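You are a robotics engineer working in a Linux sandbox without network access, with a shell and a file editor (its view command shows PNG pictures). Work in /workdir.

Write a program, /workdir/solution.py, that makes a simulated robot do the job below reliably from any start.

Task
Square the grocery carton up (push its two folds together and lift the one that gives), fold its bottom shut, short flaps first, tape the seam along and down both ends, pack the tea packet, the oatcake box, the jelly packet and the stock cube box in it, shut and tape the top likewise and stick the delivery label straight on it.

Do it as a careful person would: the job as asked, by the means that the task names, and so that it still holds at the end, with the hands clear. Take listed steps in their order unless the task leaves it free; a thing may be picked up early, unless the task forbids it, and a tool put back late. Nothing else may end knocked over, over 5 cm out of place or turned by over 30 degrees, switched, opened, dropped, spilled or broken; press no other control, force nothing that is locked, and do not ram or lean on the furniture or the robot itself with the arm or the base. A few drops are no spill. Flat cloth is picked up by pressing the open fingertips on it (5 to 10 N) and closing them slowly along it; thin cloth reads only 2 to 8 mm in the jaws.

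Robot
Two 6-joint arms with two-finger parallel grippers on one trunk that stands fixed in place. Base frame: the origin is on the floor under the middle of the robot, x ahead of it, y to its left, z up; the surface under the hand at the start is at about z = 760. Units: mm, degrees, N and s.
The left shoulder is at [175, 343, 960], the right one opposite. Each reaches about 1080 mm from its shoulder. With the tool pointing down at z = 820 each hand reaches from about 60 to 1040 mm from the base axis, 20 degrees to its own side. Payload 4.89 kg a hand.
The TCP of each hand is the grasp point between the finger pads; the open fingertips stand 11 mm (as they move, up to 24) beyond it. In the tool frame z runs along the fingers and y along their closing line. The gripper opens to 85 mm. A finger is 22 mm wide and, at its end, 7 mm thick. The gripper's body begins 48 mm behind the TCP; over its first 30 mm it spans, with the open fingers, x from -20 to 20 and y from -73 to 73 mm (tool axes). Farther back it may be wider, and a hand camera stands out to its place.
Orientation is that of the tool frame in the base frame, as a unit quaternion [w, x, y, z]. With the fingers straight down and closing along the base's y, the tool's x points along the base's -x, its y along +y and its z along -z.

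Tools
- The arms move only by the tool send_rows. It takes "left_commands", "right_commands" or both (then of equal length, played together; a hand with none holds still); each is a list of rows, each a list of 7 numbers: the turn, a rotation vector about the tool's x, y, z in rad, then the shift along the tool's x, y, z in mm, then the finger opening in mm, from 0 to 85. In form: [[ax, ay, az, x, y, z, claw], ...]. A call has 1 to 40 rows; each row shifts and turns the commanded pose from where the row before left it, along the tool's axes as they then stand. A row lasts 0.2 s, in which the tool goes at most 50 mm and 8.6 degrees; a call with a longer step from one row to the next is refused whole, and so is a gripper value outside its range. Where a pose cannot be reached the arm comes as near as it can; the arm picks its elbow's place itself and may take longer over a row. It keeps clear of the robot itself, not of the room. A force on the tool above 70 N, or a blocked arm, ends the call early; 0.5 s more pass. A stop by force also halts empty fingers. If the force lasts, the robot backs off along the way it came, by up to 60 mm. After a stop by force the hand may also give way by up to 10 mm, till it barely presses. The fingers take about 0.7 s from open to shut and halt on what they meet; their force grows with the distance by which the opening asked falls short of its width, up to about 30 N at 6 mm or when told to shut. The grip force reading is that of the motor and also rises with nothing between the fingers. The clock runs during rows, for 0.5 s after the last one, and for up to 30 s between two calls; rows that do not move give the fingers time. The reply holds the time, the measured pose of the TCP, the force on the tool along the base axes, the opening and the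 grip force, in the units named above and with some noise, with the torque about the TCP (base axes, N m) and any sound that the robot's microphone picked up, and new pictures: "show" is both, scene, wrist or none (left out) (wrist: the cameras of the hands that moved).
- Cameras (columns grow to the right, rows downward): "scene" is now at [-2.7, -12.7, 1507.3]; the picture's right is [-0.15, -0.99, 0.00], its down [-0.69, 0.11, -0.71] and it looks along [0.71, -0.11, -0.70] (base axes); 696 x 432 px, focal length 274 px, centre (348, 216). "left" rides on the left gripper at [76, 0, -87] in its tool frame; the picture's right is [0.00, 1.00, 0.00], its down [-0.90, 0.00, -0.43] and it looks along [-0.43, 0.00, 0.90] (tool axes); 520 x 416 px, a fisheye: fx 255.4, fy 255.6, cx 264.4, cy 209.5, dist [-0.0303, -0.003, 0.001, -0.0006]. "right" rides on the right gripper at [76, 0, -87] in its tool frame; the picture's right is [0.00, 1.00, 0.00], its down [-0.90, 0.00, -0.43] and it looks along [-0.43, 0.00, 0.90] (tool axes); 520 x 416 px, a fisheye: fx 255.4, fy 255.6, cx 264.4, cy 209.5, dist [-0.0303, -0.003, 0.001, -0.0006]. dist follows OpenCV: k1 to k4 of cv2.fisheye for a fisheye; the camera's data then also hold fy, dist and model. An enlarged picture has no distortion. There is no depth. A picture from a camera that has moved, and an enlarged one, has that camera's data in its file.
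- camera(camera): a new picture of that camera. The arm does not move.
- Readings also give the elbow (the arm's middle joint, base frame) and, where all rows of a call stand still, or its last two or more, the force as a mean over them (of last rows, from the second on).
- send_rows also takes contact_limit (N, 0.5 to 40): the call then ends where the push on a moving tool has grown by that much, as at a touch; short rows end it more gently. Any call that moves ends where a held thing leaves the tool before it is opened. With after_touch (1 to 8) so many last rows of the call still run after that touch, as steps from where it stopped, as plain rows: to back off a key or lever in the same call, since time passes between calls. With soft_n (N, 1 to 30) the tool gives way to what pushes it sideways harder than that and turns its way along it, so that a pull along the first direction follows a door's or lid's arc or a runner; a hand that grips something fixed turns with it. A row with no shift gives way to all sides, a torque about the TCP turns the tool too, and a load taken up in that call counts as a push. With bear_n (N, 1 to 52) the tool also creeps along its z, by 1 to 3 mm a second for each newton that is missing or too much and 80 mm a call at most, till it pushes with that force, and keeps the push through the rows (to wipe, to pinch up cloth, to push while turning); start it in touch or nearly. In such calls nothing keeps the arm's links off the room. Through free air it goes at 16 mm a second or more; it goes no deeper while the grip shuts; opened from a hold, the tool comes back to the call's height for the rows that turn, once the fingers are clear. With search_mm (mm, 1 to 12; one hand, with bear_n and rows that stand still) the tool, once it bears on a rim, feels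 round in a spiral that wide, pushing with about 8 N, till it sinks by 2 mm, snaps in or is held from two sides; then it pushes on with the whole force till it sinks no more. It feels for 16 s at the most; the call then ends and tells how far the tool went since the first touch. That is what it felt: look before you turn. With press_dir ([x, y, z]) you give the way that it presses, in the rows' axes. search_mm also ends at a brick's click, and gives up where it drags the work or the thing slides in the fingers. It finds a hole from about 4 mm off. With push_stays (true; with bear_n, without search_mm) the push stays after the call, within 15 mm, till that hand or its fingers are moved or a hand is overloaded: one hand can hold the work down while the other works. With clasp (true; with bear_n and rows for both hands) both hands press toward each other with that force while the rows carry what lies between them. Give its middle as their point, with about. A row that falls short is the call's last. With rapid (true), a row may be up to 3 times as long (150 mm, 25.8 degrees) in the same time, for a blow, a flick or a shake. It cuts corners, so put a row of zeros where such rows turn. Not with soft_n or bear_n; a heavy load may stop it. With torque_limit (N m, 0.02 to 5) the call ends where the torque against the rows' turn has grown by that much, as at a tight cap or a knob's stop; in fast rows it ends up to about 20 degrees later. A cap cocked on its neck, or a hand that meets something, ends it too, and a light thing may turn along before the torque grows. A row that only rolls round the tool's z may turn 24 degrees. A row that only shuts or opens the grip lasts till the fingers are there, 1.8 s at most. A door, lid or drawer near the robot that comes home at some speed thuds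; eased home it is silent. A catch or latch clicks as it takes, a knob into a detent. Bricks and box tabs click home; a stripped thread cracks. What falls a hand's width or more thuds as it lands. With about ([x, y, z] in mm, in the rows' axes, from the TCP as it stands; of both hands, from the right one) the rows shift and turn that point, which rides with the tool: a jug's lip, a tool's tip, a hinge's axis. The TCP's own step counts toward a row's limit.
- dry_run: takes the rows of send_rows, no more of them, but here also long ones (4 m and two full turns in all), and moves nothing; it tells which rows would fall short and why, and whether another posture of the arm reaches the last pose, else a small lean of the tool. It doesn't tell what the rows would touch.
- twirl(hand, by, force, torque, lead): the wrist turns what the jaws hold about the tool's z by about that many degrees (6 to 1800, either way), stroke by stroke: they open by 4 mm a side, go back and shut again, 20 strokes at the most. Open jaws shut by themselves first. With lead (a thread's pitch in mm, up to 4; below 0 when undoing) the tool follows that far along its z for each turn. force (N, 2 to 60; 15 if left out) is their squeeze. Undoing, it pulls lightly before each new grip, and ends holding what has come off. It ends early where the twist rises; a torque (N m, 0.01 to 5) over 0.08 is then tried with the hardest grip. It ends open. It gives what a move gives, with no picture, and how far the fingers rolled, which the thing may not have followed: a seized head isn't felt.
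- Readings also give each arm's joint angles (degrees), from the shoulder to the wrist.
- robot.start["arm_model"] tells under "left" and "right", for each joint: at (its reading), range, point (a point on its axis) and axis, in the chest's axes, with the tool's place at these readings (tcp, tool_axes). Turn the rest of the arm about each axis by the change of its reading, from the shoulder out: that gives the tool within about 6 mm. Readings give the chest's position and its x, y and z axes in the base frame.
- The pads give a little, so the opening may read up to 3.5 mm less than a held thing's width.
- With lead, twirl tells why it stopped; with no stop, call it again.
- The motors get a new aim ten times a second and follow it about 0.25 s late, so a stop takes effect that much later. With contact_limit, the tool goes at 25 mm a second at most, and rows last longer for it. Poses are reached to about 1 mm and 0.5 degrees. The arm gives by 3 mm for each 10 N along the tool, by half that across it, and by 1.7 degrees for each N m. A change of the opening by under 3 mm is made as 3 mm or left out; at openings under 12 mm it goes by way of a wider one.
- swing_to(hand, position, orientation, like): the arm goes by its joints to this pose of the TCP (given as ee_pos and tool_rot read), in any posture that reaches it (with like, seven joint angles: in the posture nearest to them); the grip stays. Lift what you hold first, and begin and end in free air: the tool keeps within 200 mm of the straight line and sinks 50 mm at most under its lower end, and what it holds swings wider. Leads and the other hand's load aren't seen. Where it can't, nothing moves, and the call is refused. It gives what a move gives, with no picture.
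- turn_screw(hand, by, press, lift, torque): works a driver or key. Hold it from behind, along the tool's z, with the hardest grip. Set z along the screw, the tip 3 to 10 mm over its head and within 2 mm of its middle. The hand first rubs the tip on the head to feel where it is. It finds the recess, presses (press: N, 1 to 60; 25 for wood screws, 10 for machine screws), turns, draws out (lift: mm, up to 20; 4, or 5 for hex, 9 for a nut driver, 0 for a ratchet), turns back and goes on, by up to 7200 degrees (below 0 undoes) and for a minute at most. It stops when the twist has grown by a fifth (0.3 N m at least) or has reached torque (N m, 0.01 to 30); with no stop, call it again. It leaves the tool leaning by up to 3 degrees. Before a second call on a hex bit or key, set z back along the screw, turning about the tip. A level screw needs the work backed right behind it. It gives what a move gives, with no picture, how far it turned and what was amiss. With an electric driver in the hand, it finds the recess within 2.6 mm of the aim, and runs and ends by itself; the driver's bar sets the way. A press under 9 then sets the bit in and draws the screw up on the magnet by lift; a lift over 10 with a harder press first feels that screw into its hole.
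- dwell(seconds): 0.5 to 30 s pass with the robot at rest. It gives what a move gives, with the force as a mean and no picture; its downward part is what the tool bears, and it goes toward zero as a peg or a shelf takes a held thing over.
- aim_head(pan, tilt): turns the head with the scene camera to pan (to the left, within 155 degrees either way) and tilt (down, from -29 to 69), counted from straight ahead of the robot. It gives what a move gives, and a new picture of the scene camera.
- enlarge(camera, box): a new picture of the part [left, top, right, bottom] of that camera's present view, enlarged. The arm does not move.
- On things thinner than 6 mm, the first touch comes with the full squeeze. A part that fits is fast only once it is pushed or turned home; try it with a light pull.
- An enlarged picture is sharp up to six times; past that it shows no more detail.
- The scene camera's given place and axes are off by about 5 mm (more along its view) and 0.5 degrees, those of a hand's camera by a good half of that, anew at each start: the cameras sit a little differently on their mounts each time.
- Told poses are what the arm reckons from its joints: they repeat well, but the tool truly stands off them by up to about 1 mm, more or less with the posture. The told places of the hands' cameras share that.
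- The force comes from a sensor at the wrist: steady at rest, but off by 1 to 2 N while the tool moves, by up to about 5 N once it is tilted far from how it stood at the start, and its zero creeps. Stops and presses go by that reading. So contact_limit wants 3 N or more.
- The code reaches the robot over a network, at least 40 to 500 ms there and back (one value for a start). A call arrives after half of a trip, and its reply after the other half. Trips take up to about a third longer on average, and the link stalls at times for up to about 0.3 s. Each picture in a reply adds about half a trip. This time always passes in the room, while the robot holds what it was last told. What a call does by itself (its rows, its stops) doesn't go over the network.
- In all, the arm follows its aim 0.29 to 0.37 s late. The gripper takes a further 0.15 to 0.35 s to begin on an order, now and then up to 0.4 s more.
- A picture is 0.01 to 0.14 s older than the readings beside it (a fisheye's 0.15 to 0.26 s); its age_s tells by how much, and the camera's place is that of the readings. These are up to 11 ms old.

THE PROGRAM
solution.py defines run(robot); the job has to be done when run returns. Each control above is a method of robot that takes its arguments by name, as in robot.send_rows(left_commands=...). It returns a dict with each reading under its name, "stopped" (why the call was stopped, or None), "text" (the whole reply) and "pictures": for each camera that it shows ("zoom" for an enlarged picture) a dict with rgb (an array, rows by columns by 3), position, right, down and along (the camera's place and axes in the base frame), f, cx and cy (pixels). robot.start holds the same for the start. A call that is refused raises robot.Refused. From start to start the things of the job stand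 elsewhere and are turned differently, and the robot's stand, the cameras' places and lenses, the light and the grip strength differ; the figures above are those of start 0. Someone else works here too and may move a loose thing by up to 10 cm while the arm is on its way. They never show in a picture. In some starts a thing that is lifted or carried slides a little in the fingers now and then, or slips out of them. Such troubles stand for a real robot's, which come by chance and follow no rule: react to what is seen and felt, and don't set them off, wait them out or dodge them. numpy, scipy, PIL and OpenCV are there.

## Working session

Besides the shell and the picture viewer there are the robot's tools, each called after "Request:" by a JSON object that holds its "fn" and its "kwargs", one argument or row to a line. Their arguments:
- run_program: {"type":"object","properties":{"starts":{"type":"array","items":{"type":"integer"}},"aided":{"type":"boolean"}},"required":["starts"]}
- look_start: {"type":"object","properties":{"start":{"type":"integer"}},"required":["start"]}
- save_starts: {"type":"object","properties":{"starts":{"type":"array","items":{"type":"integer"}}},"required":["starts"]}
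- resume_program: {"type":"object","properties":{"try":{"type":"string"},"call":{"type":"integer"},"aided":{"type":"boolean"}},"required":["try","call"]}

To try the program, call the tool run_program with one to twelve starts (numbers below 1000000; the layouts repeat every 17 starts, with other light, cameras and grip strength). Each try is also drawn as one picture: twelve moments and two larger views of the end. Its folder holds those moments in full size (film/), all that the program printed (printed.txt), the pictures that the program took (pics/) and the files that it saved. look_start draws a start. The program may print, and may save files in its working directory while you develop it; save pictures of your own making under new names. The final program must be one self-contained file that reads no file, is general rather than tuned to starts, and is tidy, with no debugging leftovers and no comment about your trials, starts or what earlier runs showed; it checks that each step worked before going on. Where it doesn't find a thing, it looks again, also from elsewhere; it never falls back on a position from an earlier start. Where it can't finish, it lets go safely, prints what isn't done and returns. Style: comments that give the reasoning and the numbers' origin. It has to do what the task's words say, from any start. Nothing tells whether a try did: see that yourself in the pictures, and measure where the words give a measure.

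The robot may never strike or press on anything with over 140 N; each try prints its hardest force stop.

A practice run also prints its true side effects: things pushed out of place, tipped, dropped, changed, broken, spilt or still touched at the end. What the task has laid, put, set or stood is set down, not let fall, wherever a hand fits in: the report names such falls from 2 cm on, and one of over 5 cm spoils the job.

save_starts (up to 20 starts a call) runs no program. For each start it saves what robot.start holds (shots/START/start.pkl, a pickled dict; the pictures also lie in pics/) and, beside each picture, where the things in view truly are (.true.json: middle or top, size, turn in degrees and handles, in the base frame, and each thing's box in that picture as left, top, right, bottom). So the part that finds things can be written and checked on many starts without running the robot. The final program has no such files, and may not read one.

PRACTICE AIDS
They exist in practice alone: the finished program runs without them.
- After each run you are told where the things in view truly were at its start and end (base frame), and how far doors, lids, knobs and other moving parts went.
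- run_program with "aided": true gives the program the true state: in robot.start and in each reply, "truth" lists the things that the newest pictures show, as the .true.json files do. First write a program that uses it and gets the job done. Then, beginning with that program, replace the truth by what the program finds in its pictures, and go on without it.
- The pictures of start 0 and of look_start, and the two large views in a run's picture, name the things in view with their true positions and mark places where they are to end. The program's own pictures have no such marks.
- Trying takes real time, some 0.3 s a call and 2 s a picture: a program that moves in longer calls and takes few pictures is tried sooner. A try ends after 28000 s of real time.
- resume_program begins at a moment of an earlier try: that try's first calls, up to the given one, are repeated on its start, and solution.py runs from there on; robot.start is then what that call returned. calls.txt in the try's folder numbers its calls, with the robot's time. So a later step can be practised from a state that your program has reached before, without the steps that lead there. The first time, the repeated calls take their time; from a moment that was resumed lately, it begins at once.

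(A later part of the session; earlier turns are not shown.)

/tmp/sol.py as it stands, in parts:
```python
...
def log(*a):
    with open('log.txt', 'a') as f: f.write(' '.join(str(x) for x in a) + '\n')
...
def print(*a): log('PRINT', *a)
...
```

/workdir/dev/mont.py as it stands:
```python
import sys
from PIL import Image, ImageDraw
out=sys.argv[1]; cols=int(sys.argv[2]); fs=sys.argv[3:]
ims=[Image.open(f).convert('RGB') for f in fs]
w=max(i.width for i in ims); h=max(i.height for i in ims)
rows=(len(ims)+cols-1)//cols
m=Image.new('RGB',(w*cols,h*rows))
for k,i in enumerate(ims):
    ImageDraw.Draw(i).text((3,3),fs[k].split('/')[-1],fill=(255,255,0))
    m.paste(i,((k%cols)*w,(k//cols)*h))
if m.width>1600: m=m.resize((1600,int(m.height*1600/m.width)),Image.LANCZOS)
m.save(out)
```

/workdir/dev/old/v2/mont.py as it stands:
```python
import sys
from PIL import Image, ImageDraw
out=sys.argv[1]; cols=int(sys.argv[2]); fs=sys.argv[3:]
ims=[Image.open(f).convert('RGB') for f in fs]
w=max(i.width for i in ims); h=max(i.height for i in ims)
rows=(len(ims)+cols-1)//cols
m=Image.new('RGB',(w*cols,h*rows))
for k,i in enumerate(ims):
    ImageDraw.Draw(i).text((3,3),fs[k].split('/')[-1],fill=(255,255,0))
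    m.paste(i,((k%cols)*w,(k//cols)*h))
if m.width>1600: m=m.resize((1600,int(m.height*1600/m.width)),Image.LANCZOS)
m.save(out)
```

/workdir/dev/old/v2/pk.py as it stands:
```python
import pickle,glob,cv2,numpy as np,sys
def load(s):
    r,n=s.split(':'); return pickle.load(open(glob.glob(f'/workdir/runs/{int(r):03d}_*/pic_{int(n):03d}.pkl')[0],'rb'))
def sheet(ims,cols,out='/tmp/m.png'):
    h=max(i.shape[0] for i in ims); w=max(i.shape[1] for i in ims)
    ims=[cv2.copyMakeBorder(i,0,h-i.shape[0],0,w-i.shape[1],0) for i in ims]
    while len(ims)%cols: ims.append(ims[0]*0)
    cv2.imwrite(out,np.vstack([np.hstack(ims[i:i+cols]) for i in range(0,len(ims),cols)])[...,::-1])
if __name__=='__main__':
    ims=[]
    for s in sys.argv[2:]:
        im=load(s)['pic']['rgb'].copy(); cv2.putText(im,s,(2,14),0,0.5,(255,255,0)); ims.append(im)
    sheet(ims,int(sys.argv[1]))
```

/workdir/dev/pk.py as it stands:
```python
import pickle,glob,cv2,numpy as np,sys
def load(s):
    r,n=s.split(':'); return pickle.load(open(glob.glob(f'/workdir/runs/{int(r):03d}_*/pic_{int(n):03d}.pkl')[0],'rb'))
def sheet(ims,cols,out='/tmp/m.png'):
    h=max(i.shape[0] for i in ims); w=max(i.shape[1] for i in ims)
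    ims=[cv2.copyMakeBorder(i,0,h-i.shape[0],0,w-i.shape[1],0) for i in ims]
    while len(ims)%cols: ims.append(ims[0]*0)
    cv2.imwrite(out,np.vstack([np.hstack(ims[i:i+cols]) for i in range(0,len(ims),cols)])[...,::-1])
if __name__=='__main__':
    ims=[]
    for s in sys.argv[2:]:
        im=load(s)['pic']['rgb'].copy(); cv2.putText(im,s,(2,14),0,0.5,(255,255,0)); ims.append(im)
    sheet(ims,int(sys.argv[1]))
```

```bash
cd /workdir; A=runs/075_start68004/pics; B=runs/075_start255014/pics; C=runs/075_start765013/pics; python3 dev/mont.py /tmp/m.png 4 $A/379_left.png $A/393_left.png $A/396_left.png $A/408_left.png $B/376_left.png $B/390_left.png $B/396_left.png $B/408_left.png $C/382_left.png $C/394_left.png $C/397_left.png $C/409_left.png; for r in 68004 255014; do grep -n camera runs/075_start$r/calls.txt | sed -n '28,42p' | tr '\n' ' '; echo; done
```

```text
226:226 671.3 s camera 237:237 707.7 s camera 250:250 751.1 s camera 253:253 755.7 s camera 266:266 798.8 s camera 269:269 803.7 s camera 272:272 811.0 s camera 285:285 856.6 s camera 288:288 861.4 s camera 291:291 868.8 s camera 303:303 911.3 s camera 306:306 916.1 s camera 309:309 923.2 s camera 321:321 960.4 s camera 324:324 965.2 s camera 
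220:220 628.1 s camera 224:224 641.0 s camera 235:235 675.8 s camera 248:248 716.8 s camera 251:251 721.0 s camera 264:264 762.1 s camera 267:267 766.7 s camera 270:270 773.5 s camera 283:283 817.0 s camera 286:286 821.2 s camera 289:289 828.1 s camera 301:301 869.0 s camera 304:304 873.3 s camera 307:307 880.0 s camera 319:319 916.3 s camera 
```

View /tmp/m.png

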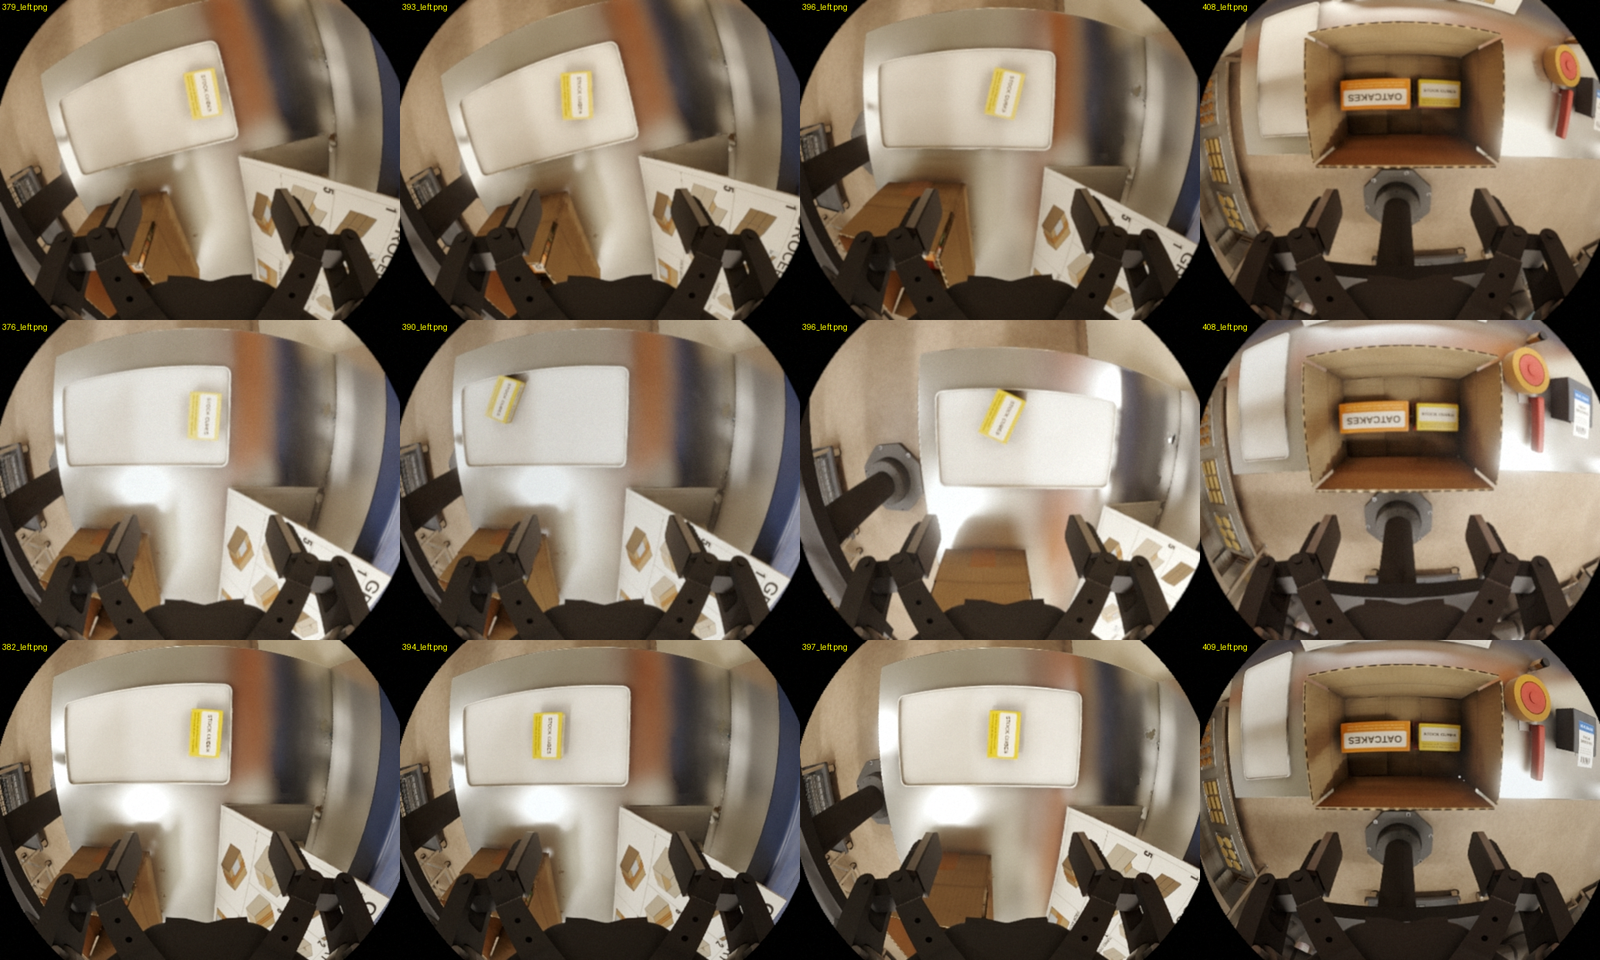

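```bash
cd /workdir; sed -n 400,530p dev/job.py; cat dev/fake.py | head -140
```

```text
        left, right = crease(0, 15)
        self.travel(left=[shifted(left, UP * 45), left], right=[shifted(right, UP * 45), right])
        self.settle()
        if self.together([crease(a) for a in [*np.linspace(0, 98, 26), 98]], step=6, contact_limit=16):
            raise Trouble("the short flaps jammed")
        self.together([crease(a) for a in np.linspace(98, 35, 9)], step=12)
        self.together([[self.here(h, UP * 75 + SIDE[h] * c.U * 15) for h in HANDS]])
        left, right = shorts(35)
        self.travel(left=[shifted(left, UP * 60), left], right=[shifted(right, UP * 60), right])
        self.settle()
        if self.together([shorts(a) for a in np.linspace(35, 92, 20)], step=5, contact_limit=16):
            raise Trouble("the short flaps jammed")

        # At 56 degrees the far flap keeps the short ones down, and the right hand can still get out.
        self.move(left=[self.here("left", UP * 20), self.here("left", UP * 115 - c.U * 50)], step=20)
        self.travel(left=[shifted(pinch(0, 60, 36), UP * 30), pinch(0, 60, 36)])
        self.move(left=[pinch(0, 0, 36)], step=10)
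        self.grip(left=0)
        if not self.pinches_board("left"):
            raise Trouble("the long flap is not between the fingers")
        self.move(left=[pinch(a) for a in range(0, 57, 4)])
        self.move(right=[self.here("right", UP * 20), self.here("right", UP * 120 + c.U * 20)], step=20)
        press_down("right", 0)

        # The near flap now holds the short ones. The far one is let go where it rests, and then pressed shut as well.
        self.move(left=[pinch(a) for a in range(56, 24, -4)])
        self.grip(left=30)
        self.move(left=[pinch(27, 60, 30), shifted(pinch(27, 60, 30), UP * 70)], step=20)
        press_down("left", 24)
        self.state = end + " ajar"
        self.together([[long(h, a) for h in HANDS] for a in np.arange(90, 29, -10)], step=12)
        self.together([[self.here(h, UP * 60 + SIDE[h] * c.U * 80) for h in HANDS]])

    # ------------------------------------------------------------ taping

    def gun_pose(self, place, axes):
        """The right hand's pose that has the gun's roller at a place and its axes (nose, roll, side) so."""
        offset, tilt = self.gun_in_hand
        R = axes @ tilt.T
        return place - R @ offset, R, 0.0

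    def measure_gun(self):
        """See how the gun sits in the fingers; gives where its hub seems to be."""
        photo, (p, R), (offset, tilt) = self.photo("right"), self.pose("right"), self.gun_in_hand
        seen = find_hub(photo, p + R @ (offset + tilt @ HUB), R @ tilt)
        if seen is None:
            raise Trouble("the tape gun does not show in the hand")
        hub, tilt = seen[0], R.T @ seen[1]
        self.gun_in_hand = R.T @ (hub - p) - self.hub_error - tilt @ HUB, tilt
        return hub

    def take_gun(self):
        self.gun_astray = True
        gun = self.see("tape gun")
        axes = np.column_stack([gun.V, -gun.U, UP])
        place, R = gun.at(0, 0, GUN_HEIGHT) + axes @ (GUN_GRIP - HANDLE * (1, 1, 0)), axes @ GUN_TO_TOOL
        # The last joint's range ends just past 171 degrees. If that is too little, the closing fingers turn the gun the rest.
        R = turn(UP, max(0.0, self.joints("right", (place, R))[5] % 360 - 171)) @ R
        self.travel(right=[(place + UP * 170, R, 44), (place + UP * 45, R, 44)])
        self.settle(["right"])
        if self.move(right=[(place, R, 44)], step=5, contact_limit=8):
            raise Trouble("the fingers met the tape gun")
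        self.grip(right=0)
        if not HANDLE_WIDTH - 4 < self.width("right") < HANDLE_WIDTH + 5:
            raise Trouble("the tape gun's handle is not between the fingers")
        self.gun_in_hand, self.hub_error = (-GUN_TO_TOOL.T @ GUN_GRIP, GUN_TO_TOOL.T), np.zeros(3)
        # While the gun still lies on the table the hub's height is known, and shows the camera's error along its view.
        self.hub_error = R.T @ UP * (self.measure_gun()[2] - TABLE - GUN_HEIGHT - HUB[2])
        self.gun_rest = self.pose("right")[0] + R @ (self.gun_in_hand[0] - self.hub_error), R @ GUN_TO_TOOL.T
        self.take("right", "tape gun", 44)
        self.move(right=[self.here("right", UP * 30)], step=6)
        self.move(right=[self.here("right", UP * 270)], step=25)

    def gun_is_back(self):
        """Whether the gun was put back, or else shows hub up and well within the 50 mm and 30 degrees allowed of its place.

        Towards the feeder, where the knuckles may have only 6 mm to spare, its grip must not be off by more than 5.
        """
        if self.gun_astray:
            place = self.spots["tape gun"] = self.gun_place
            seen = self.look("right", place.at(0, 0, 330), 90).fit(tape_gun(), place, 60, 45)
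            hub, grip = (place.local(seen.spot.at(0, v, 0)) - vec(0, v, 0) for v in (HUB[0] - HANDLE[0], GUN_GRIP[0] - HANDLE[0]))
            self.gun_astray = not (seen.clear and abs(seen.spot.heading - place.heading) < 15 and np.linalg.norm(hub) < 35 and grip[0] < 5)
        return not self.gun_astray

    def grip_fallen_gun(self):
        """Find the gun however it lies, and grip it near the end of its handle. Gives that place and the gun's slope."""
        name = "fallen gun"
        self.scan("right", [name], 180)
        # From right above the handle's end, whose height isn't known, and with the picture's long side along the gun.
        rough, looks = self.spots[name], {name: (fallen_gun(), (0, 0, 400)), "standing gun": (standing_gun(), (0, 20, 440))}
        gun, (wide, end, lie), *_ = self.find(name, "right", looks, name, rough, rough.heading % 180 - 90)[1]
        # The gun will swing about the very fingertips, and would slip off if they were past the handle's lower edge. So
        # they aim at its middle, or just under, from above all of the gun. Plate up, the handle's end is on the table.
        slope, height, way = 0.0, 17 if lie == "plate up" else GUN_HEIGHT - 4, 160
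        if lie == "standing":
            slope, height, way = STANDING, ROLLER - (HANDLE_END + GUN_STUB) * sin(STANDING) - HANDLE[1] * cos(STANDING), 70
        gun = gun.moved(v=end + GUN_STUB * cos(slope))
        # Straight down suits any height of the handle; aslant, the hand gets past what stands beside it, or farther out.
        for lean in (0, gun.V * 0.6, BASE.V * 0.4, gun.U * 0.4, -gun.U * 0.4):
            along = unit(lean - UP)
            # 10 mm to spare on each side; seen aslant, part of the handle's 32 mm thickness adds to its width.
            opening = wide + 20 + 32 * abs(along @ gun.U)
            # The side that faces the camera will be laid on the table, so that has to be the steel plate.
            place, R = gun.at(0, 0, height) - along * (tip_reach(wide) + way), frame(along, gun.V if lie == "plate up" else -gun.V)
            if any(self.arm["right"].posture((place + along * by, R)) is None for by in (0, way)):
                continue
            roll = self.joints("right", (place, R))[5]
            R = turn(UP, roll - np.clip(roll, -171, 171)) @ R
            self.fly("right", (place, R, opening))
            if self.touch("right", along * way, 4, 5) is not None:
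                # Back by more than the fingertips advance as they close.
                self.move(right=[self.here("right", -along * 6)])
            self.grip(right=0)
            if HANDLE_WIDTH - 4 < self.width("right") < 2 * HANDLE_WIDTH:
                return gun, slope
            self.grip(right=opening)
            self.move(right=[(place, R)], step=15)
        raise Trouble("the tape gun's handle is not between the fingers")

    def fetch_gun(self):
        """Bring a gun that has slipped out of the fingers back to its place, hub up.

        Lifted by the end of its handle it swings down between the fingers, and can then be laid down on either side.
        """
        (gun, slope), radius = self.grip_fallen_gun(), -HANDLE_END - GUN_STUB
        # The roller's place: 10 mm farther from the feeder, and less the 15 mm by which the fingertips are ahead of the TCP.
        rest = self.gun_place.moved(-10, -HANDLE[0] - 15)

        def lay(angle, lift=0.0):
            """The handle's end on its arc about the roller's place, from upright at 0 degrees to lying at 90.
import sys, pickle, json, glob, collections
src = ''.join(open('/workdir/dev/' + f).read() for f in ('core.py', 'sizes.py', 'sight.py', 'eyes.py', 'job.py', 'dbg.py')); exec(compile(src, 'sol', 'exec'))
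open('/tmp/sol.py', 'w').write(src)
def seg(a, b, r, name): return [(a + (b - a) * t, r, name) for t in np.linspace(0, 1, max(2, int(np.linalg.norm(b - a) / 20)))]
def body(A, q, op):
    p, R, P, _ = A.forward(q); z = R[:, 2]; wc = p - 242 * z
    lat = unit(P[4] - P[3]); d5 = unit(wc - P[4])
    s = seg(P[2], P[3], 40, 'fore') + seg(P[3] - lat * 15, P[4], 42, 'w1') + seg(P[4] - d5 * 15, wc, 42, 'w2') + seg(wc - z * 15, p - 135 * z, 39, 'w3')
    s += seg(P[2] - lat * 10, P[2] + lat * 135, 60, 'elbow')
    s += seg(P[1], P[2] + lat * 135, 48, 'upper') + seg(P[0], P[1], 62, 'shoulder')
    th = 46 * (1 - op / 85); ey, ez = 30.6 + 31.5 * cos(th) + 3.8 * sin(th), -86 + 31.5 * sin(th) - 3.8 * cos(th)
    dy, dz = ey + 6.1 * cos(th) - 47.1 * sin(th), ez + 6.1 * sin(th) + 47.1 * cos(th)
    for sy in (-1, 1):
        for sx in (-1, 1):
            s += [(p + R @ vec(sx * 8, sy * ey, ez), 8, 'knuckle'), (p + R @ vec(sx * 8, sy * dy, dz), 8, 'knuckle'), (p + R @ vec(sx * 8, sy * (dy + ey) / 2, (dz + ez) / 2), 8, 'knuckle'), (p + R @ vec(sx * 12, sy * 35, -90), 8, 'palm')]
        s += [(p + R @ vec(0, sy * (op / 2 + 5), -5), 8, 'finger')]
    for zz in (-98, -110): s += [(p + R @ vec(84, 0, zz), 14, 'cam'), (p + R @ vec(-42, 0, zz), 13, 'block')]
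    return s, p, R
def arr(b): return np.array([x[0] for x in b]), np.array([x[1] for x in b], float)
def gap(a, b):
    (Pa, ra), (Pb, rb) = arr(a), arr(b)
    D = np.linalg.norm(Pa[:, None] - Pb[None], axis=2) - ra[:, None] - rb[None]
    i, j = np.unravel_index(D.argmin(), D.shape); return D[i, j], a[i][2] + '-' + b[j][2]
def boxgap(b, spot, size, h0=0):
    P, r = arr(b); L = (P - spot.at(0, 0, h0 + size[2] / 2)) @ spot.axes
    D = np.linalg.norm(np.maximum(np.abs(L) - np.array(size) / 2, 0), axis=1) - r; i = D.argmin(); return D[i], b[i][2]
def gunbody(o, RG):
    s = seg(o + RG @ vec(-285, 33, 0), o + RG @ vec(-165, 33, 0), 17, 'handle') + [(o + RG @ vec(0, 0, c), 13, 'roller') for c in (-14, 14)]
    return s + [(o + RG @ vec(-106 + 42 * cos(a), 60 + 42 * sin(a), c), 13, 'roll') for a in range(0, 360, 30) for c in (-14, 14)]
class Fake:
    class Refused(Exception): pass
    def __init__(s, n):
        s.start = pickle.load(open(f'/workdir/shots/{n}/start.pkl', 'rb')); s.A = {h: Arm(s.start, h) for h in HANDS}
        s.q = {h: s.A[h].at.copy() for h in HANDS}; s.p = {h: s.A[h].forward(s.q[h])[:2] for h in HANDS}; s.op = dict(left=85, right=85); s.T = {}
        for f in glob.glob(f'/workdir/shots/{n}/pics/*.true.json'):
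            for t in json.load(open(f))['things']: s.T[t['name']] = t
        t = s.T['tea packet']['centre']; s.dx = 70 * (t[0] > 680); s.dy = 70 * (t[1] > 290)
        s.T.setdefault('red tape gun', dict(centre=[758, -327], handles=[[664, -344]], yaw=-1))
        s.bad = collections.OrderedDict(); s.calls = s.rows = 0; s.start = {**s.start, **s.reply()}
    def reply(s, stopped=None):
        r = dict(t=0, stopped=stopped, text='', pictures=dict(left=None, right=None))
        for h in HANDS:
            x, y, z, w = Rotation.from_matrix(s.p[h][1]).as_quat(); q = s.q[h]
            r.update({h + '_ee_pos': s.p[h][0], h + '_tool_rot': [w, x, y, z], h + '_ft_force': [0, 0, 0], h + '_joint angles': [q[0], q[1], 0, *q[2:]]})
            r[h + '_width'] = s.op[h] + 3 * ('pack' in getattr(s, 'who', '')) or (22 if 'gun' in getattr(s, 'who', '') else 3.6)
        return r
    def camera(s, camera): return s.reply()
    def flag(s, kind, val, what=''):
        k = (s.step, s.who, kind)
        if k not in s.bad or val < s.bad[k][0]: s.bad[k] = (val, what)
    def send_rows(s, left_commands=None, right_commands=None, contact_limit=None, **kw):
        s.who = caller(); C = {h: c for h, c in zip(HANDS, (left_commands, right_commands)) if c}; n = len(next(iter(C.values()))); s.calls += 1
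        stop = None
        if contact_limit and contact_limit <= 7:
            d = np.linalg.norm(next(iter(C.values()))[0][3:6])
            if n < 40 and 'label' not in s.who: n -= int((8 if 'clasp' in s.who or 'pack' in s.who else 4) / d + 0.5); stop = 'touch'
        for i in range(n):
            s.rows += 1
            for h, c in C.items():
                r = c[i]; p, R = s.p[h]
                assert np.linalg.norm(r[3:6]) <= 50 and np.linalg.norm(r[:3]) <= math.radians(8.6)
                s.p[h] = p + R @ np.array(r[3:6]), R @ Rotation.from_rotvec(r[:3]).as_matrix(); s.op[h] = r[6]
                q = s.A[h].follow(s.p[h], s.q[h])
                if q is None: s.flag(h + ' UNREACHABLE', -1, fmt(s.p[h][0])); continue
                if np.abs(q - s.q[h]).max() > 25: s.flag(h + ' jump', -np.abs(q - s.q[h]).max(), fmt(q))
                s.q[h] = q; m = np.minimum(q - s.A[h].range[:, 0], s.A[h].range[:, 1] - q)
                if q[2] < 28: s.flag(h + ' elbow', q[2])
                m[2] = 99
                if m.min() < 3: s.flag(h + ' limit', m.min(), fmt(q))
                if min(abs(q[4]), 180 - abs(q[4])) < 20: s.flag(h + ' singular', abs(q[4]))
            if i % 2 and i < n - 1: continue
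            g = s.job; B = {}
            for h in HANDS: B[h], p, R = body(s.A[h], s.q[h], s.op[h])
            if g.carries.get('right') == 'tape gun':
                B['right'] = B['right'] + gunbody(p + R @ g.gun_in_hand[0], R @ g.gun_in_hand[1])
            d, w = gap(B['left'], B['right'])
            if d < float(os.environ.get('GAP', 25)): s.flag('arms', d, w)
            lab = s.T['delivery label']
            obs = dict(table=(Spot(950 + s.dx, -300 + s.dy, 0), (1400, 800, 40), -40), leaflet=(Spot(1015 + s.dx, -90 + s.dy, 0), (420, 200, 100), 0), leaflet2=(Spot(1040 + s.dx, -90 + s.dy, 0), (420, 200, 265), 0),
                       goods=(Spot(760 + s.dx, 247 + s.dy, 0), (125, 300, 44), 0), feeder=(Spot(lab['centre'][0] + 14, lab['centre'][1], 0), (124, 146, 76), 0))
            t = s.T['red tape gun']
            if g.carries.get('right') != 'tape gun': G = Spot(*t['handles'][0][:2], t['yaw']).moved(u=33, v=236); obs['gun'] = (G.moved(u=-63, v=-106), (100, 70, 58), 0); obs['gun2'] = (G.moved(u=-63, v=-106), (70, 100, 58), 0); obs['handle'] = (Spot(*t['handles'][0][:2], t['yaw']), (24, 130, 46), 0)
            if g.state.startswith(('top', 'bottom')) and not re.search('clasp|roll|slide|stand|tip_', s.who):
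                rim = RIM[g.state.split()[0]]
                obs['carton'] = (g.carton, (247, 177, rim), 0)
                if s.step.startswith('pack') or g.state.endswith('open') and 'fold' not in s.who and 'press' not in s.who:
                    del obs['carton']
                    for k in (-1, 1): obs['end%d' % k] = (g.carton.moved(u=k * 122), (3.5, 177, rim + 86), 0); obs['flank%d' % k] = (g.carton.moved(v=k * 87), (247, 3.5, rim + 86), 0)
            for h in C:
                b = [x for x in B[h] if x[2] not in ('finger', 'roller')]
                for name, o in obs.items():
                    d, w = boxgap(b, *o)
                    if d < 12: s.flag(h + ' ' + name, d, w)
        return s.reply(stop)
class Plan:
    def __init__(s, photo): s.photo = photo
    def fit(s, parts, guess, *a): return Sighting(guess, [0], 1, 1)
def bare_stretch(*a): return 0
def log(*a): pass
import builtins; print = builtins.print
class Kin(Job):
    def photo(s, hand): pass
    def scan(s, hand, things, swing=45):
        for ahead, aside in ((780, 300), (780, 550), (780, 50), (650, 300), (900, 300)): s.look(hand, BASE.at(SIDE[hand] * aside, ahead, 520), -SIDE[hand] * 25)
        T = {k.replace('grocery carton ', ''): v for k, v in s.robot.T.items()}
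        for n in things: s.spots[n] = true_spot(T, n, 'flat'); s.spots[n].heading = wrap(s.spots[n].heading)
    def survey(s):
        super().survey(); w = [float(x) for x in os.environ.get('WORK', '0,0,0').split(',')]; s.work = Spot(s.work.x + w[0], s.work.y + w[1], s.work.heading + w[2]); s.carton = true_spot({k.replace('grocery carton ', ''): v for k, v in s.robot.T.items()}, 'carton', 'flat')
    def find(s, name, hand, looks, state, guess, side):
        eye = guess.at(*looks[state][1]); s.look(hand, eye, side); p, R = s.pose(hand); d = np.linalg.norm(p + R @ CAMERA_AT - eye)
        if d > 5: s.robot.flag('look short ' + state, -d)
        return state, Sighting(guess, [dict(flat=2, skewed=35, square=82).get(state, 0)], 1, 1)
    def bear(s, hand, d, n, most=0):
        k = 0.0 if most == 8 else 20.0 if n > 20 else 7.0
        s.move(**{hand: [s.here(hand, d * k)]}); return k
    def calibrate(s, name):
        spot = s.see(name)
        for side, v in ((90, 120), (90, -120), (-90, 0)): s.look(THINGS[name][1], spot.at(0, v, 330), side)
    def measure_gun(s):
        t = GUN_TO_TOOL.T @ turn((0, 1, 0), float(os.environ.get('TILT', 0))); s.gun_in_hand = -t @ GUN_GRIP, t
        return vec(0, 0, TABLE + GUN_HEIGHT + HUB[2])
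    def is_packed(s, name): s.see_carton('top open'); return name in s.packed
    def pack(s, name): super().pack(name); s.packed.append(name)
    def is_labelled(s): s.see_carton('top shut'); return hasattr(s, 'lab')
    def stick_label(s): super().stick_label(); s.lab = 1
if __name__ == '__main__':
    allbad = collections.OrderedDict()
    for n in [int(a) for a in sys.argv[1:] if a.isdigit()]:
        r = Fake(n); g = Kin(r); r.job = g
        for name, done, work in g.steps():
            r.step = name
            if not g.achieve(done, work): print(n, 'GAVE UP', name, r.who); break
        g.withdraw()
        print(n, 'calls', r.calls, 'rows', r.rows, 'work', g.work)
        for k, v in r.bad.items():
            k = (k[1], k[2]); e = allbad.setdefault(k, [v[0], v[1], set()]); e[2].add(n)
            if v[0] < e[0]: e[:2] = v
    for k, e in allbad.items(): print('%-42s %-18s %6.0f %s %s' % (*k, e[0], e[1], sorted(e[2])))
```

```bash
cd /workdir; cat dev/t4.py; cat dev/zm.py; cat dev/pv.py; cat dev/x7.py; ls runs | grep -E "^04[789]" | tr '\n' ' '; grep "==== STEP" runs/049_start17/log.txt | cut -c1-70
```

```text
import sys,time; sys.path.insert(0,'/workdir/dev')
from pk import *
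exec(''.join(open('/workdir/dev/'+f).read() for f in ('core.py','sizes.py','sight.py','eyes.py')))
d=open('/workdir/dev/dbg.py').read(); exec(d[:d.index('_fit = Plan.fit')])
def ld(run,n): return pickle.load(open(glob.glob(f'/workdir/runs/0{run}*/pic_{n:03d}.pkl')[0],'rb'))
def marks_of(P,parts,r):
    m=np.vstack([p[s] for p,s in zip(parts,r.shapes)]); i=P.lookup(m,r.spot,np.zeros(1)); return m,P.sharp[i].ravel(),P.seen[i[1:]].ravel()
def draw(P,parts,r,k=1.5):
    photo=P.photo; im=cv2.resize(photo.rgb[:270],None,fx=k,fy=k,interpolation=cv2.INTER_CUBIC); m,v,seen=marks_of(P,parts,r)
    uv=photo.pixels(r.spot.at(0,0,0)+m[:,:3]@r.spot.axes.T)
    for (x,y),c,val in zip(uv,m[:,6],v): cv2.circle(im,(int((x+.5)*k),int((y+.5)*k)),1,((0,0,255) if val>0.4 else (255,0,255)) if c<0 else ((0,255,0) if val>0.5 else (0,0,0)),-1)
    return im
if __name__=='__main__':
  ims=[]
  for run,ns in (('45_start1',(4,7,14,17)),('45_start4',(4,7,14,17,20)),('45_start7',(4,7,14,17))):
    for n in ns:
      d=ld(run,n); P=Plan(Photo(d['pic'],0)); line='%s %d'%(run,n)
      for name,(parts,hand) in THINGS.items():
        try: t=true_spot(d['truth'],name,name)
        except KeyError: continue
        r=P.fit(parts,t,30,10)
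        if r.edges==0: continue
        w=[P.fit(parts,t.moved(u,v),100,45) for u,v in ((-140,0),(140,0),(0,140),(0,-140))]; w=max((x for x in w if x.spot.apart(t)>15),key=lambda x:x.edges*(x.colours>0.5))
        line+=' | %s %.2f %.2f w %.2f %.2f'%(name[:4],*r[2:],*w[2:])
        if name=='tape gun' and n==14: ims.append(draw(P,parts,r,3)[:,200:1300])
      print(line)
  sheet(ims[:2],1)
import sys,glob
from PIL import Image
fs=sorted(glob.glob('/workdir/runs/%s*/pics/*zoom.png'%sys.argv[1]))
if len(sys.argv)>2: fs=eval('fs[%s]'%sys.argv[2])
c=6; ims=[Image.open(f).resize((300,252)) for f in fs]
m=Image.new('RGB',(300*c,252*-(-len(ims)//c)))
for i,im in enumerate(ims): m.paste(im,((i%c)*300,(i//c)*252))
m.save('/tmp/m.png'); print(len(fs))
# usage: pv.py cols scale RUNPREFIX:call[:x0,y0,x1,y1] ...
import sys,pickle,glob,cv2,numpy as np
from pk import sheet
ims=[]; k=float(sys.argv[2])
for s in sys.argv[3:]:
    p=s.split(':'); im=pickle.load(open(sorted(glob.glob(f'/workdir/runs/{p[0]}*/pic_{int(p[1]):03d}.pkl'))[0],'rb'))['pic']['rgb']
    x0,y0,x1,y1=map(int,p[2].split(',')) if len(p)>2 else (0,0,520,280)
    im=cv2.resize(im[y0:y1,x0:x1],None,fx=k,fy=k,interpolation=cv2.INTER_CUBIC); cv2.putText(im,':'.join(p[:2]),(2,14),0,0.5,(255,255,0)); ims.append(im)
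sheet(ims,int(sys.argv[1]))
def run(robot):
    global recover
    g, c = mid(robot, '047_start9', 5, 496), None; c = g.robot
    g.gun_place = g.spots['tape gun']; g.gun_astray = True
    plain = recover
    def recover(g, c): plain(g, c); g.see_carton('bottom ajar'); g.slide_to(g.work, MIDDLE['bottom']); g.withdraw()
    recover(g, c)
    if g.gun_astray: return
    drops(g, c, g.work, 'bottom', (0.65, 0.9))
    if g.gun_astray: return
    recover = lambda g, c: None
    drops(g, c, g.work, 'bottom', (0.35,))
    for name, done, work in g.steps()[5:7]: log('PRINT', name, g.achieve(done, work))
    g.withdraw(); gun_state(g, c, 'end')
047_start14 047_start5 047_start9 048_start10 048_start11 048_start13 048_start15 048_start16 048_start3 048_start6 048_start8 049_start1012 049_start17 049_start18 049_start19 049_start2013 049_start21 049_start22 049_start24 049_start29 049_start3022 049_start31 049_start4011 ==== STEP 0 find the things from call 0 real 56573
==== STEP 1 open the carton from call 32 real 56695
==== STEP 2 square the carton from call 61 real 56836
==== STEP 3 stand the carton bottom up from call 78 real 56926
==== STEP 4 fold the bottom flaps from call 95 real 56998
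==== STEP 5 tape the bottom from call 134 real 57184
==== STEP 6 tip the carton on its side from call 224 real 57564
==== STEP 7 stand the carton upright from call 252 real 57669
==== STEP 8 pack the tea packet from call 268 real 57727
==== STEP 9 pack the oatcake box from call 287 real 57802
==== STEP 10 pack the jelly packet from call 305 real 57873
==== STEP 11 pack the stock cube box from call 323 real 57936
==== STEP 12 fold the top flaps from call 340 real 57993
==== STEP 13 tape the top from call 379 real 58194
==== STEP 14 stick the label on from call 529 real 58862
```

```bash
cd /workdir; for d in runs/04[89]_*; do python3 - $d <<'EOF'
import sys,re
d=sys.argv[1]; step=None; out=[]
for l in open(d+'/log.txt'):
    m=re.match(r'==== STEP (\d+)',l)
    if m: step=int(m[1])
    m=re.match(r'\s+MOVED (.*) ([-\d.,]+) -> ([-\d.,]+)',l)
    if m:
        a=[float(x) for x in m[2].split(',')]; b=[float(x) for x in m[3].split(',')]
        dist=((a[0]-b[0])**2+(a[1]-b[1])**2)**.5
        n=m[1]
        if 'carton' in n:
            if step in (0,8,9,10,11) and dist>8: out.append('%d:%s %.0f'%(step,n,dist))
        elif dist>12 and not (('packet' in n or 'box' in n) and (step>=12 or b[1]<100)) and not (n=='delivery label' and step==14): out.append('%d:%s %.0f'%(step,n,dist))
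print(d,out)
EOF
done
```

```text
runs/048_start10 []
runs/048_start11 []
runs/048_start13 []
runs/048_start15 []
runs/048_start16 []
runs/048_start3 []
runs/048_start6 []
runs/048_start8 []
runs/049_start1012 []
runs/049_start17 []
runs/049_start18 []
runs/049_start19 []
runs/049_start2013 []
runs/049_start21 []
runs/049_start22 []
runs/049_start24 []
runs/049_start29 []
runs/049_start3022 []
runs/049_start31 []
runs/049_start4011 []
```

```bash
cd /workdir; grep -c MOVED runs/04[89]_*/log.txt | tr '\n' ' '; echo; grep -h MOVED runs/049_start17/log.txt | cut -c1-140; grep -n -A22 "STEP 11" runs/049_start17/log.txt | cut -c1-190
```

```text
runs/048_start10/log.txt:24 runs/048_start11/log.txt:20 runs/048_start13/log.txt:22 runs/048_start15/log.txt:21 runs/048_start16/log.txt:21 runs/048_start3/log.txt:21 runs/048_start6/log.txt:21 runs/048_start8/log.txt:20 runs/049_start1012/log.txt:16 runs/049_start17/log.txt:21 runs/049_start18/log.txt:17 runs/049_start19/log.txt:17 runs/049_start2013/log.txt:16 runs/049_start21/log.txt:17 runs/049_start22/log.txt:17 runs/049_start24/log.txt:17 runs/049_start29/log.txt:16 runs/049_start3022/log.txt:16 runs/049_start31/log.txt:17 runs/049_start4011/log.txt:17 
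    MOVED grocery carton 750.0,15.0,762.0,-96.0,0.0 -> 583.0,-35.0,896.0,-90.0,90.0
    MOVED grocery carton 583.0,-35.0,896.0,-90.0,90.0 -> 621.0,-85.0,896.0,-60.0,90.0
    MOVED grocery carton 624.0,-84.0,896.0,-59.0,90.0 -> 584.0,-35.0,896.0,-89.0,90.0
    MOVED grocery carton 584.0,-35.0,896.0,-89.0,90.0 -> 672.0,-35.0,935.0,-90.0,180.0
    MOVED grocery carton 672.0,-35.0,935.0,-90.0,180.0 -> 758.0,-33.0,812.0,-90.0,90.0
    MOVED tea packet 641.0,249.0,784.0,-89.0,0.0 -> 672.0,13.0,787.0,90.0,0.0
    MOVED oatcake box 720.0,249.0,784.0,-93.0,0.0 -> 672.0,13.0,827.0,90.0,0.0
    MOVED jelly packet 799.0,248.0,778.0,-90.0,0.0 -> 674.0,-97.0,781.0,-90.0,0.0
    MOVED stock cube box 878.0,247.0,777.0,-94.0,0.0 -> 671.0,-98.0,808.0,-90.0,0.0
    MOVED grocery carton 758.0,-33.0,812.0,-90.0,90.0 -> 771.0,2.0,812.0,-61.0,90.0
    MOVED tea packet 672.0,13.0,787.0,90.0,0.0 -> 673.0,1.0,787.0,119.0,0.0
    MOVED oatcake box 672.0,13.0,827.0,90.0,0.0 -> 673.0,1.0,827.0,119.0,0.0
    MOVED jelly packet 674.0,-97.0,781.0,-90.0,0.0 -> 728.0,-94.0,781.0,-61.0,0.0
    MOVED stock cube box 671.0,-98.0,808.0,-90.0,0.0 -> 726.0,-96.0,808.0,-61.0,0.0
    MOVED grocery carton 773.0,3.0,812.0,-60.0,90.0 -> 768.0,12.0,812.0,-61.0,90.0
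    MOVED tea packet 675.0,1.0,787.0,120.0,0.0 -> 671.0,11.0,787.0,119.0,0.0
    MOVED oatcake box 675.0,0.0,827.0,119.0,0.0 -> 670.0,10.0,827.0,119.0,0.0
    MOVED jelly packet 731.0,-94.0,781.0,-60.0,0.0 -> 725.0,-85.0,781.0,-61.0,0.0
    MOVED stock cube box 729.0,-96.0,808.0,-60.0,0.0 -> 723.0,-87.0,808.0,-61.0,0.0
    MOVED delivery label 674.0,-557.0,835.0,-94.0,0.0 -> 670.0,-45.0,915.0,30.0,35.0
    MOVED delivery label 670.0,-45.0,915.0,30.0,35.0 -> 652.0,-55.0,865.0,30.0,0.0
441:==== STEP 11 pack the stock cube box from call 323 real 57936
442-324 t1030 see_carton:711<is_packed:1218 |l 605,-36,1073 F1.0,-0.1,0.5 w85
443-325 t1031 see_carton:711<is_packed:1218 |l 605,-36,1073 F0.9,-0.1,0.8 w85
444-326 t0 see_carton:711<is_packed:1218 camera bbf=90 btf=1 bw=91 ftf=0 in [671.0, -33.0, 768.0] y-90.0 ltf=0 lw=89 rbf=90 rtf=-0 rw=89
445-    fit top open (671.5, -35.0, 0.0 deg) [0.0] q 0.54 1.00 0.2s
446-   SEEN carton top open err 0.0,-0.0 -0.2
447-    fit is_packed (673.2, -91.1, 0.0 deg) [0.0] q 0.77 0.00 0.1s
448-327 t1037 see:705<pack:1226 |l 874,181,997 e0.1,0.3,1.9 F0.4,-0.1,0.3 w85
449-328 t1038 see:705<pack:1226 |l 874,181,997 e0.1,0.1,1.7 F0.3,0.4,0.3 w85
450-329 t0 see:705<pack:1226 camera fbf=90 ftf=0 in [671.0, -33.0, 768.0] y-90.0 lbf=90 ltf=0 lw=89 rtf=-0
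451-    fit stock cube box (877.4, 247.1, -3.7 deg) [0.0] q 0.83 1.00 0.1s
452-   SEEN stock cube box stock cube box err -0.0,-0.6 0.3
453-330 t1043 pack:1230 |l 878,260,833 F0.3,0.0,0.3 w66
454-331 t1046 touch:275<pack:1231 |l 878,260,794 F0.6,-0.2,0.6 w66
455-332 t1048 grip:270<pack:1233 |l 878,260,794 F-0.1,-0.2,1.3 w47
456-333 t1051 pack:1237 |l 869,260,838 F0.9,0.0,-0.9 w47
457-334 t1057 pack:1240 |l 670,-84,1008 F0.7,-0.1,-0.6 w47
458-335 t1066 touch:275<pack:1242 |l 671,-85,824 e-0.7,0.3,8.1 F0.3,0.0,1.0 w47 stopped in row 39 (left hand): TOUCH
459-336 t1068 grip:270<pack:1246 |l 671,-85,824 F0.5,0.1,0.4 w61
460-337 t1070 pack:1247 |l 671,-86,1008 F0.4,0.0,0.2 w61
461-338 t1075 see_carton:711<is_packed:1218 |l 606,-35,1074 F0.5,-0.4,0.5 w85
462-339 t1076 see_carton:711<is_packed:1218 |l 606,-35,1074 F0.5,-0.6,0.4 w85
463-340 t0 see_carton:711<is_packed:1218 camera bbf=90 btf=1 bw=91 ftf=0 in [671.0, -33.0, 768.0] y-90.0 ltf=0 lw=89 rbf=90 rtf=-0 rw=89
```

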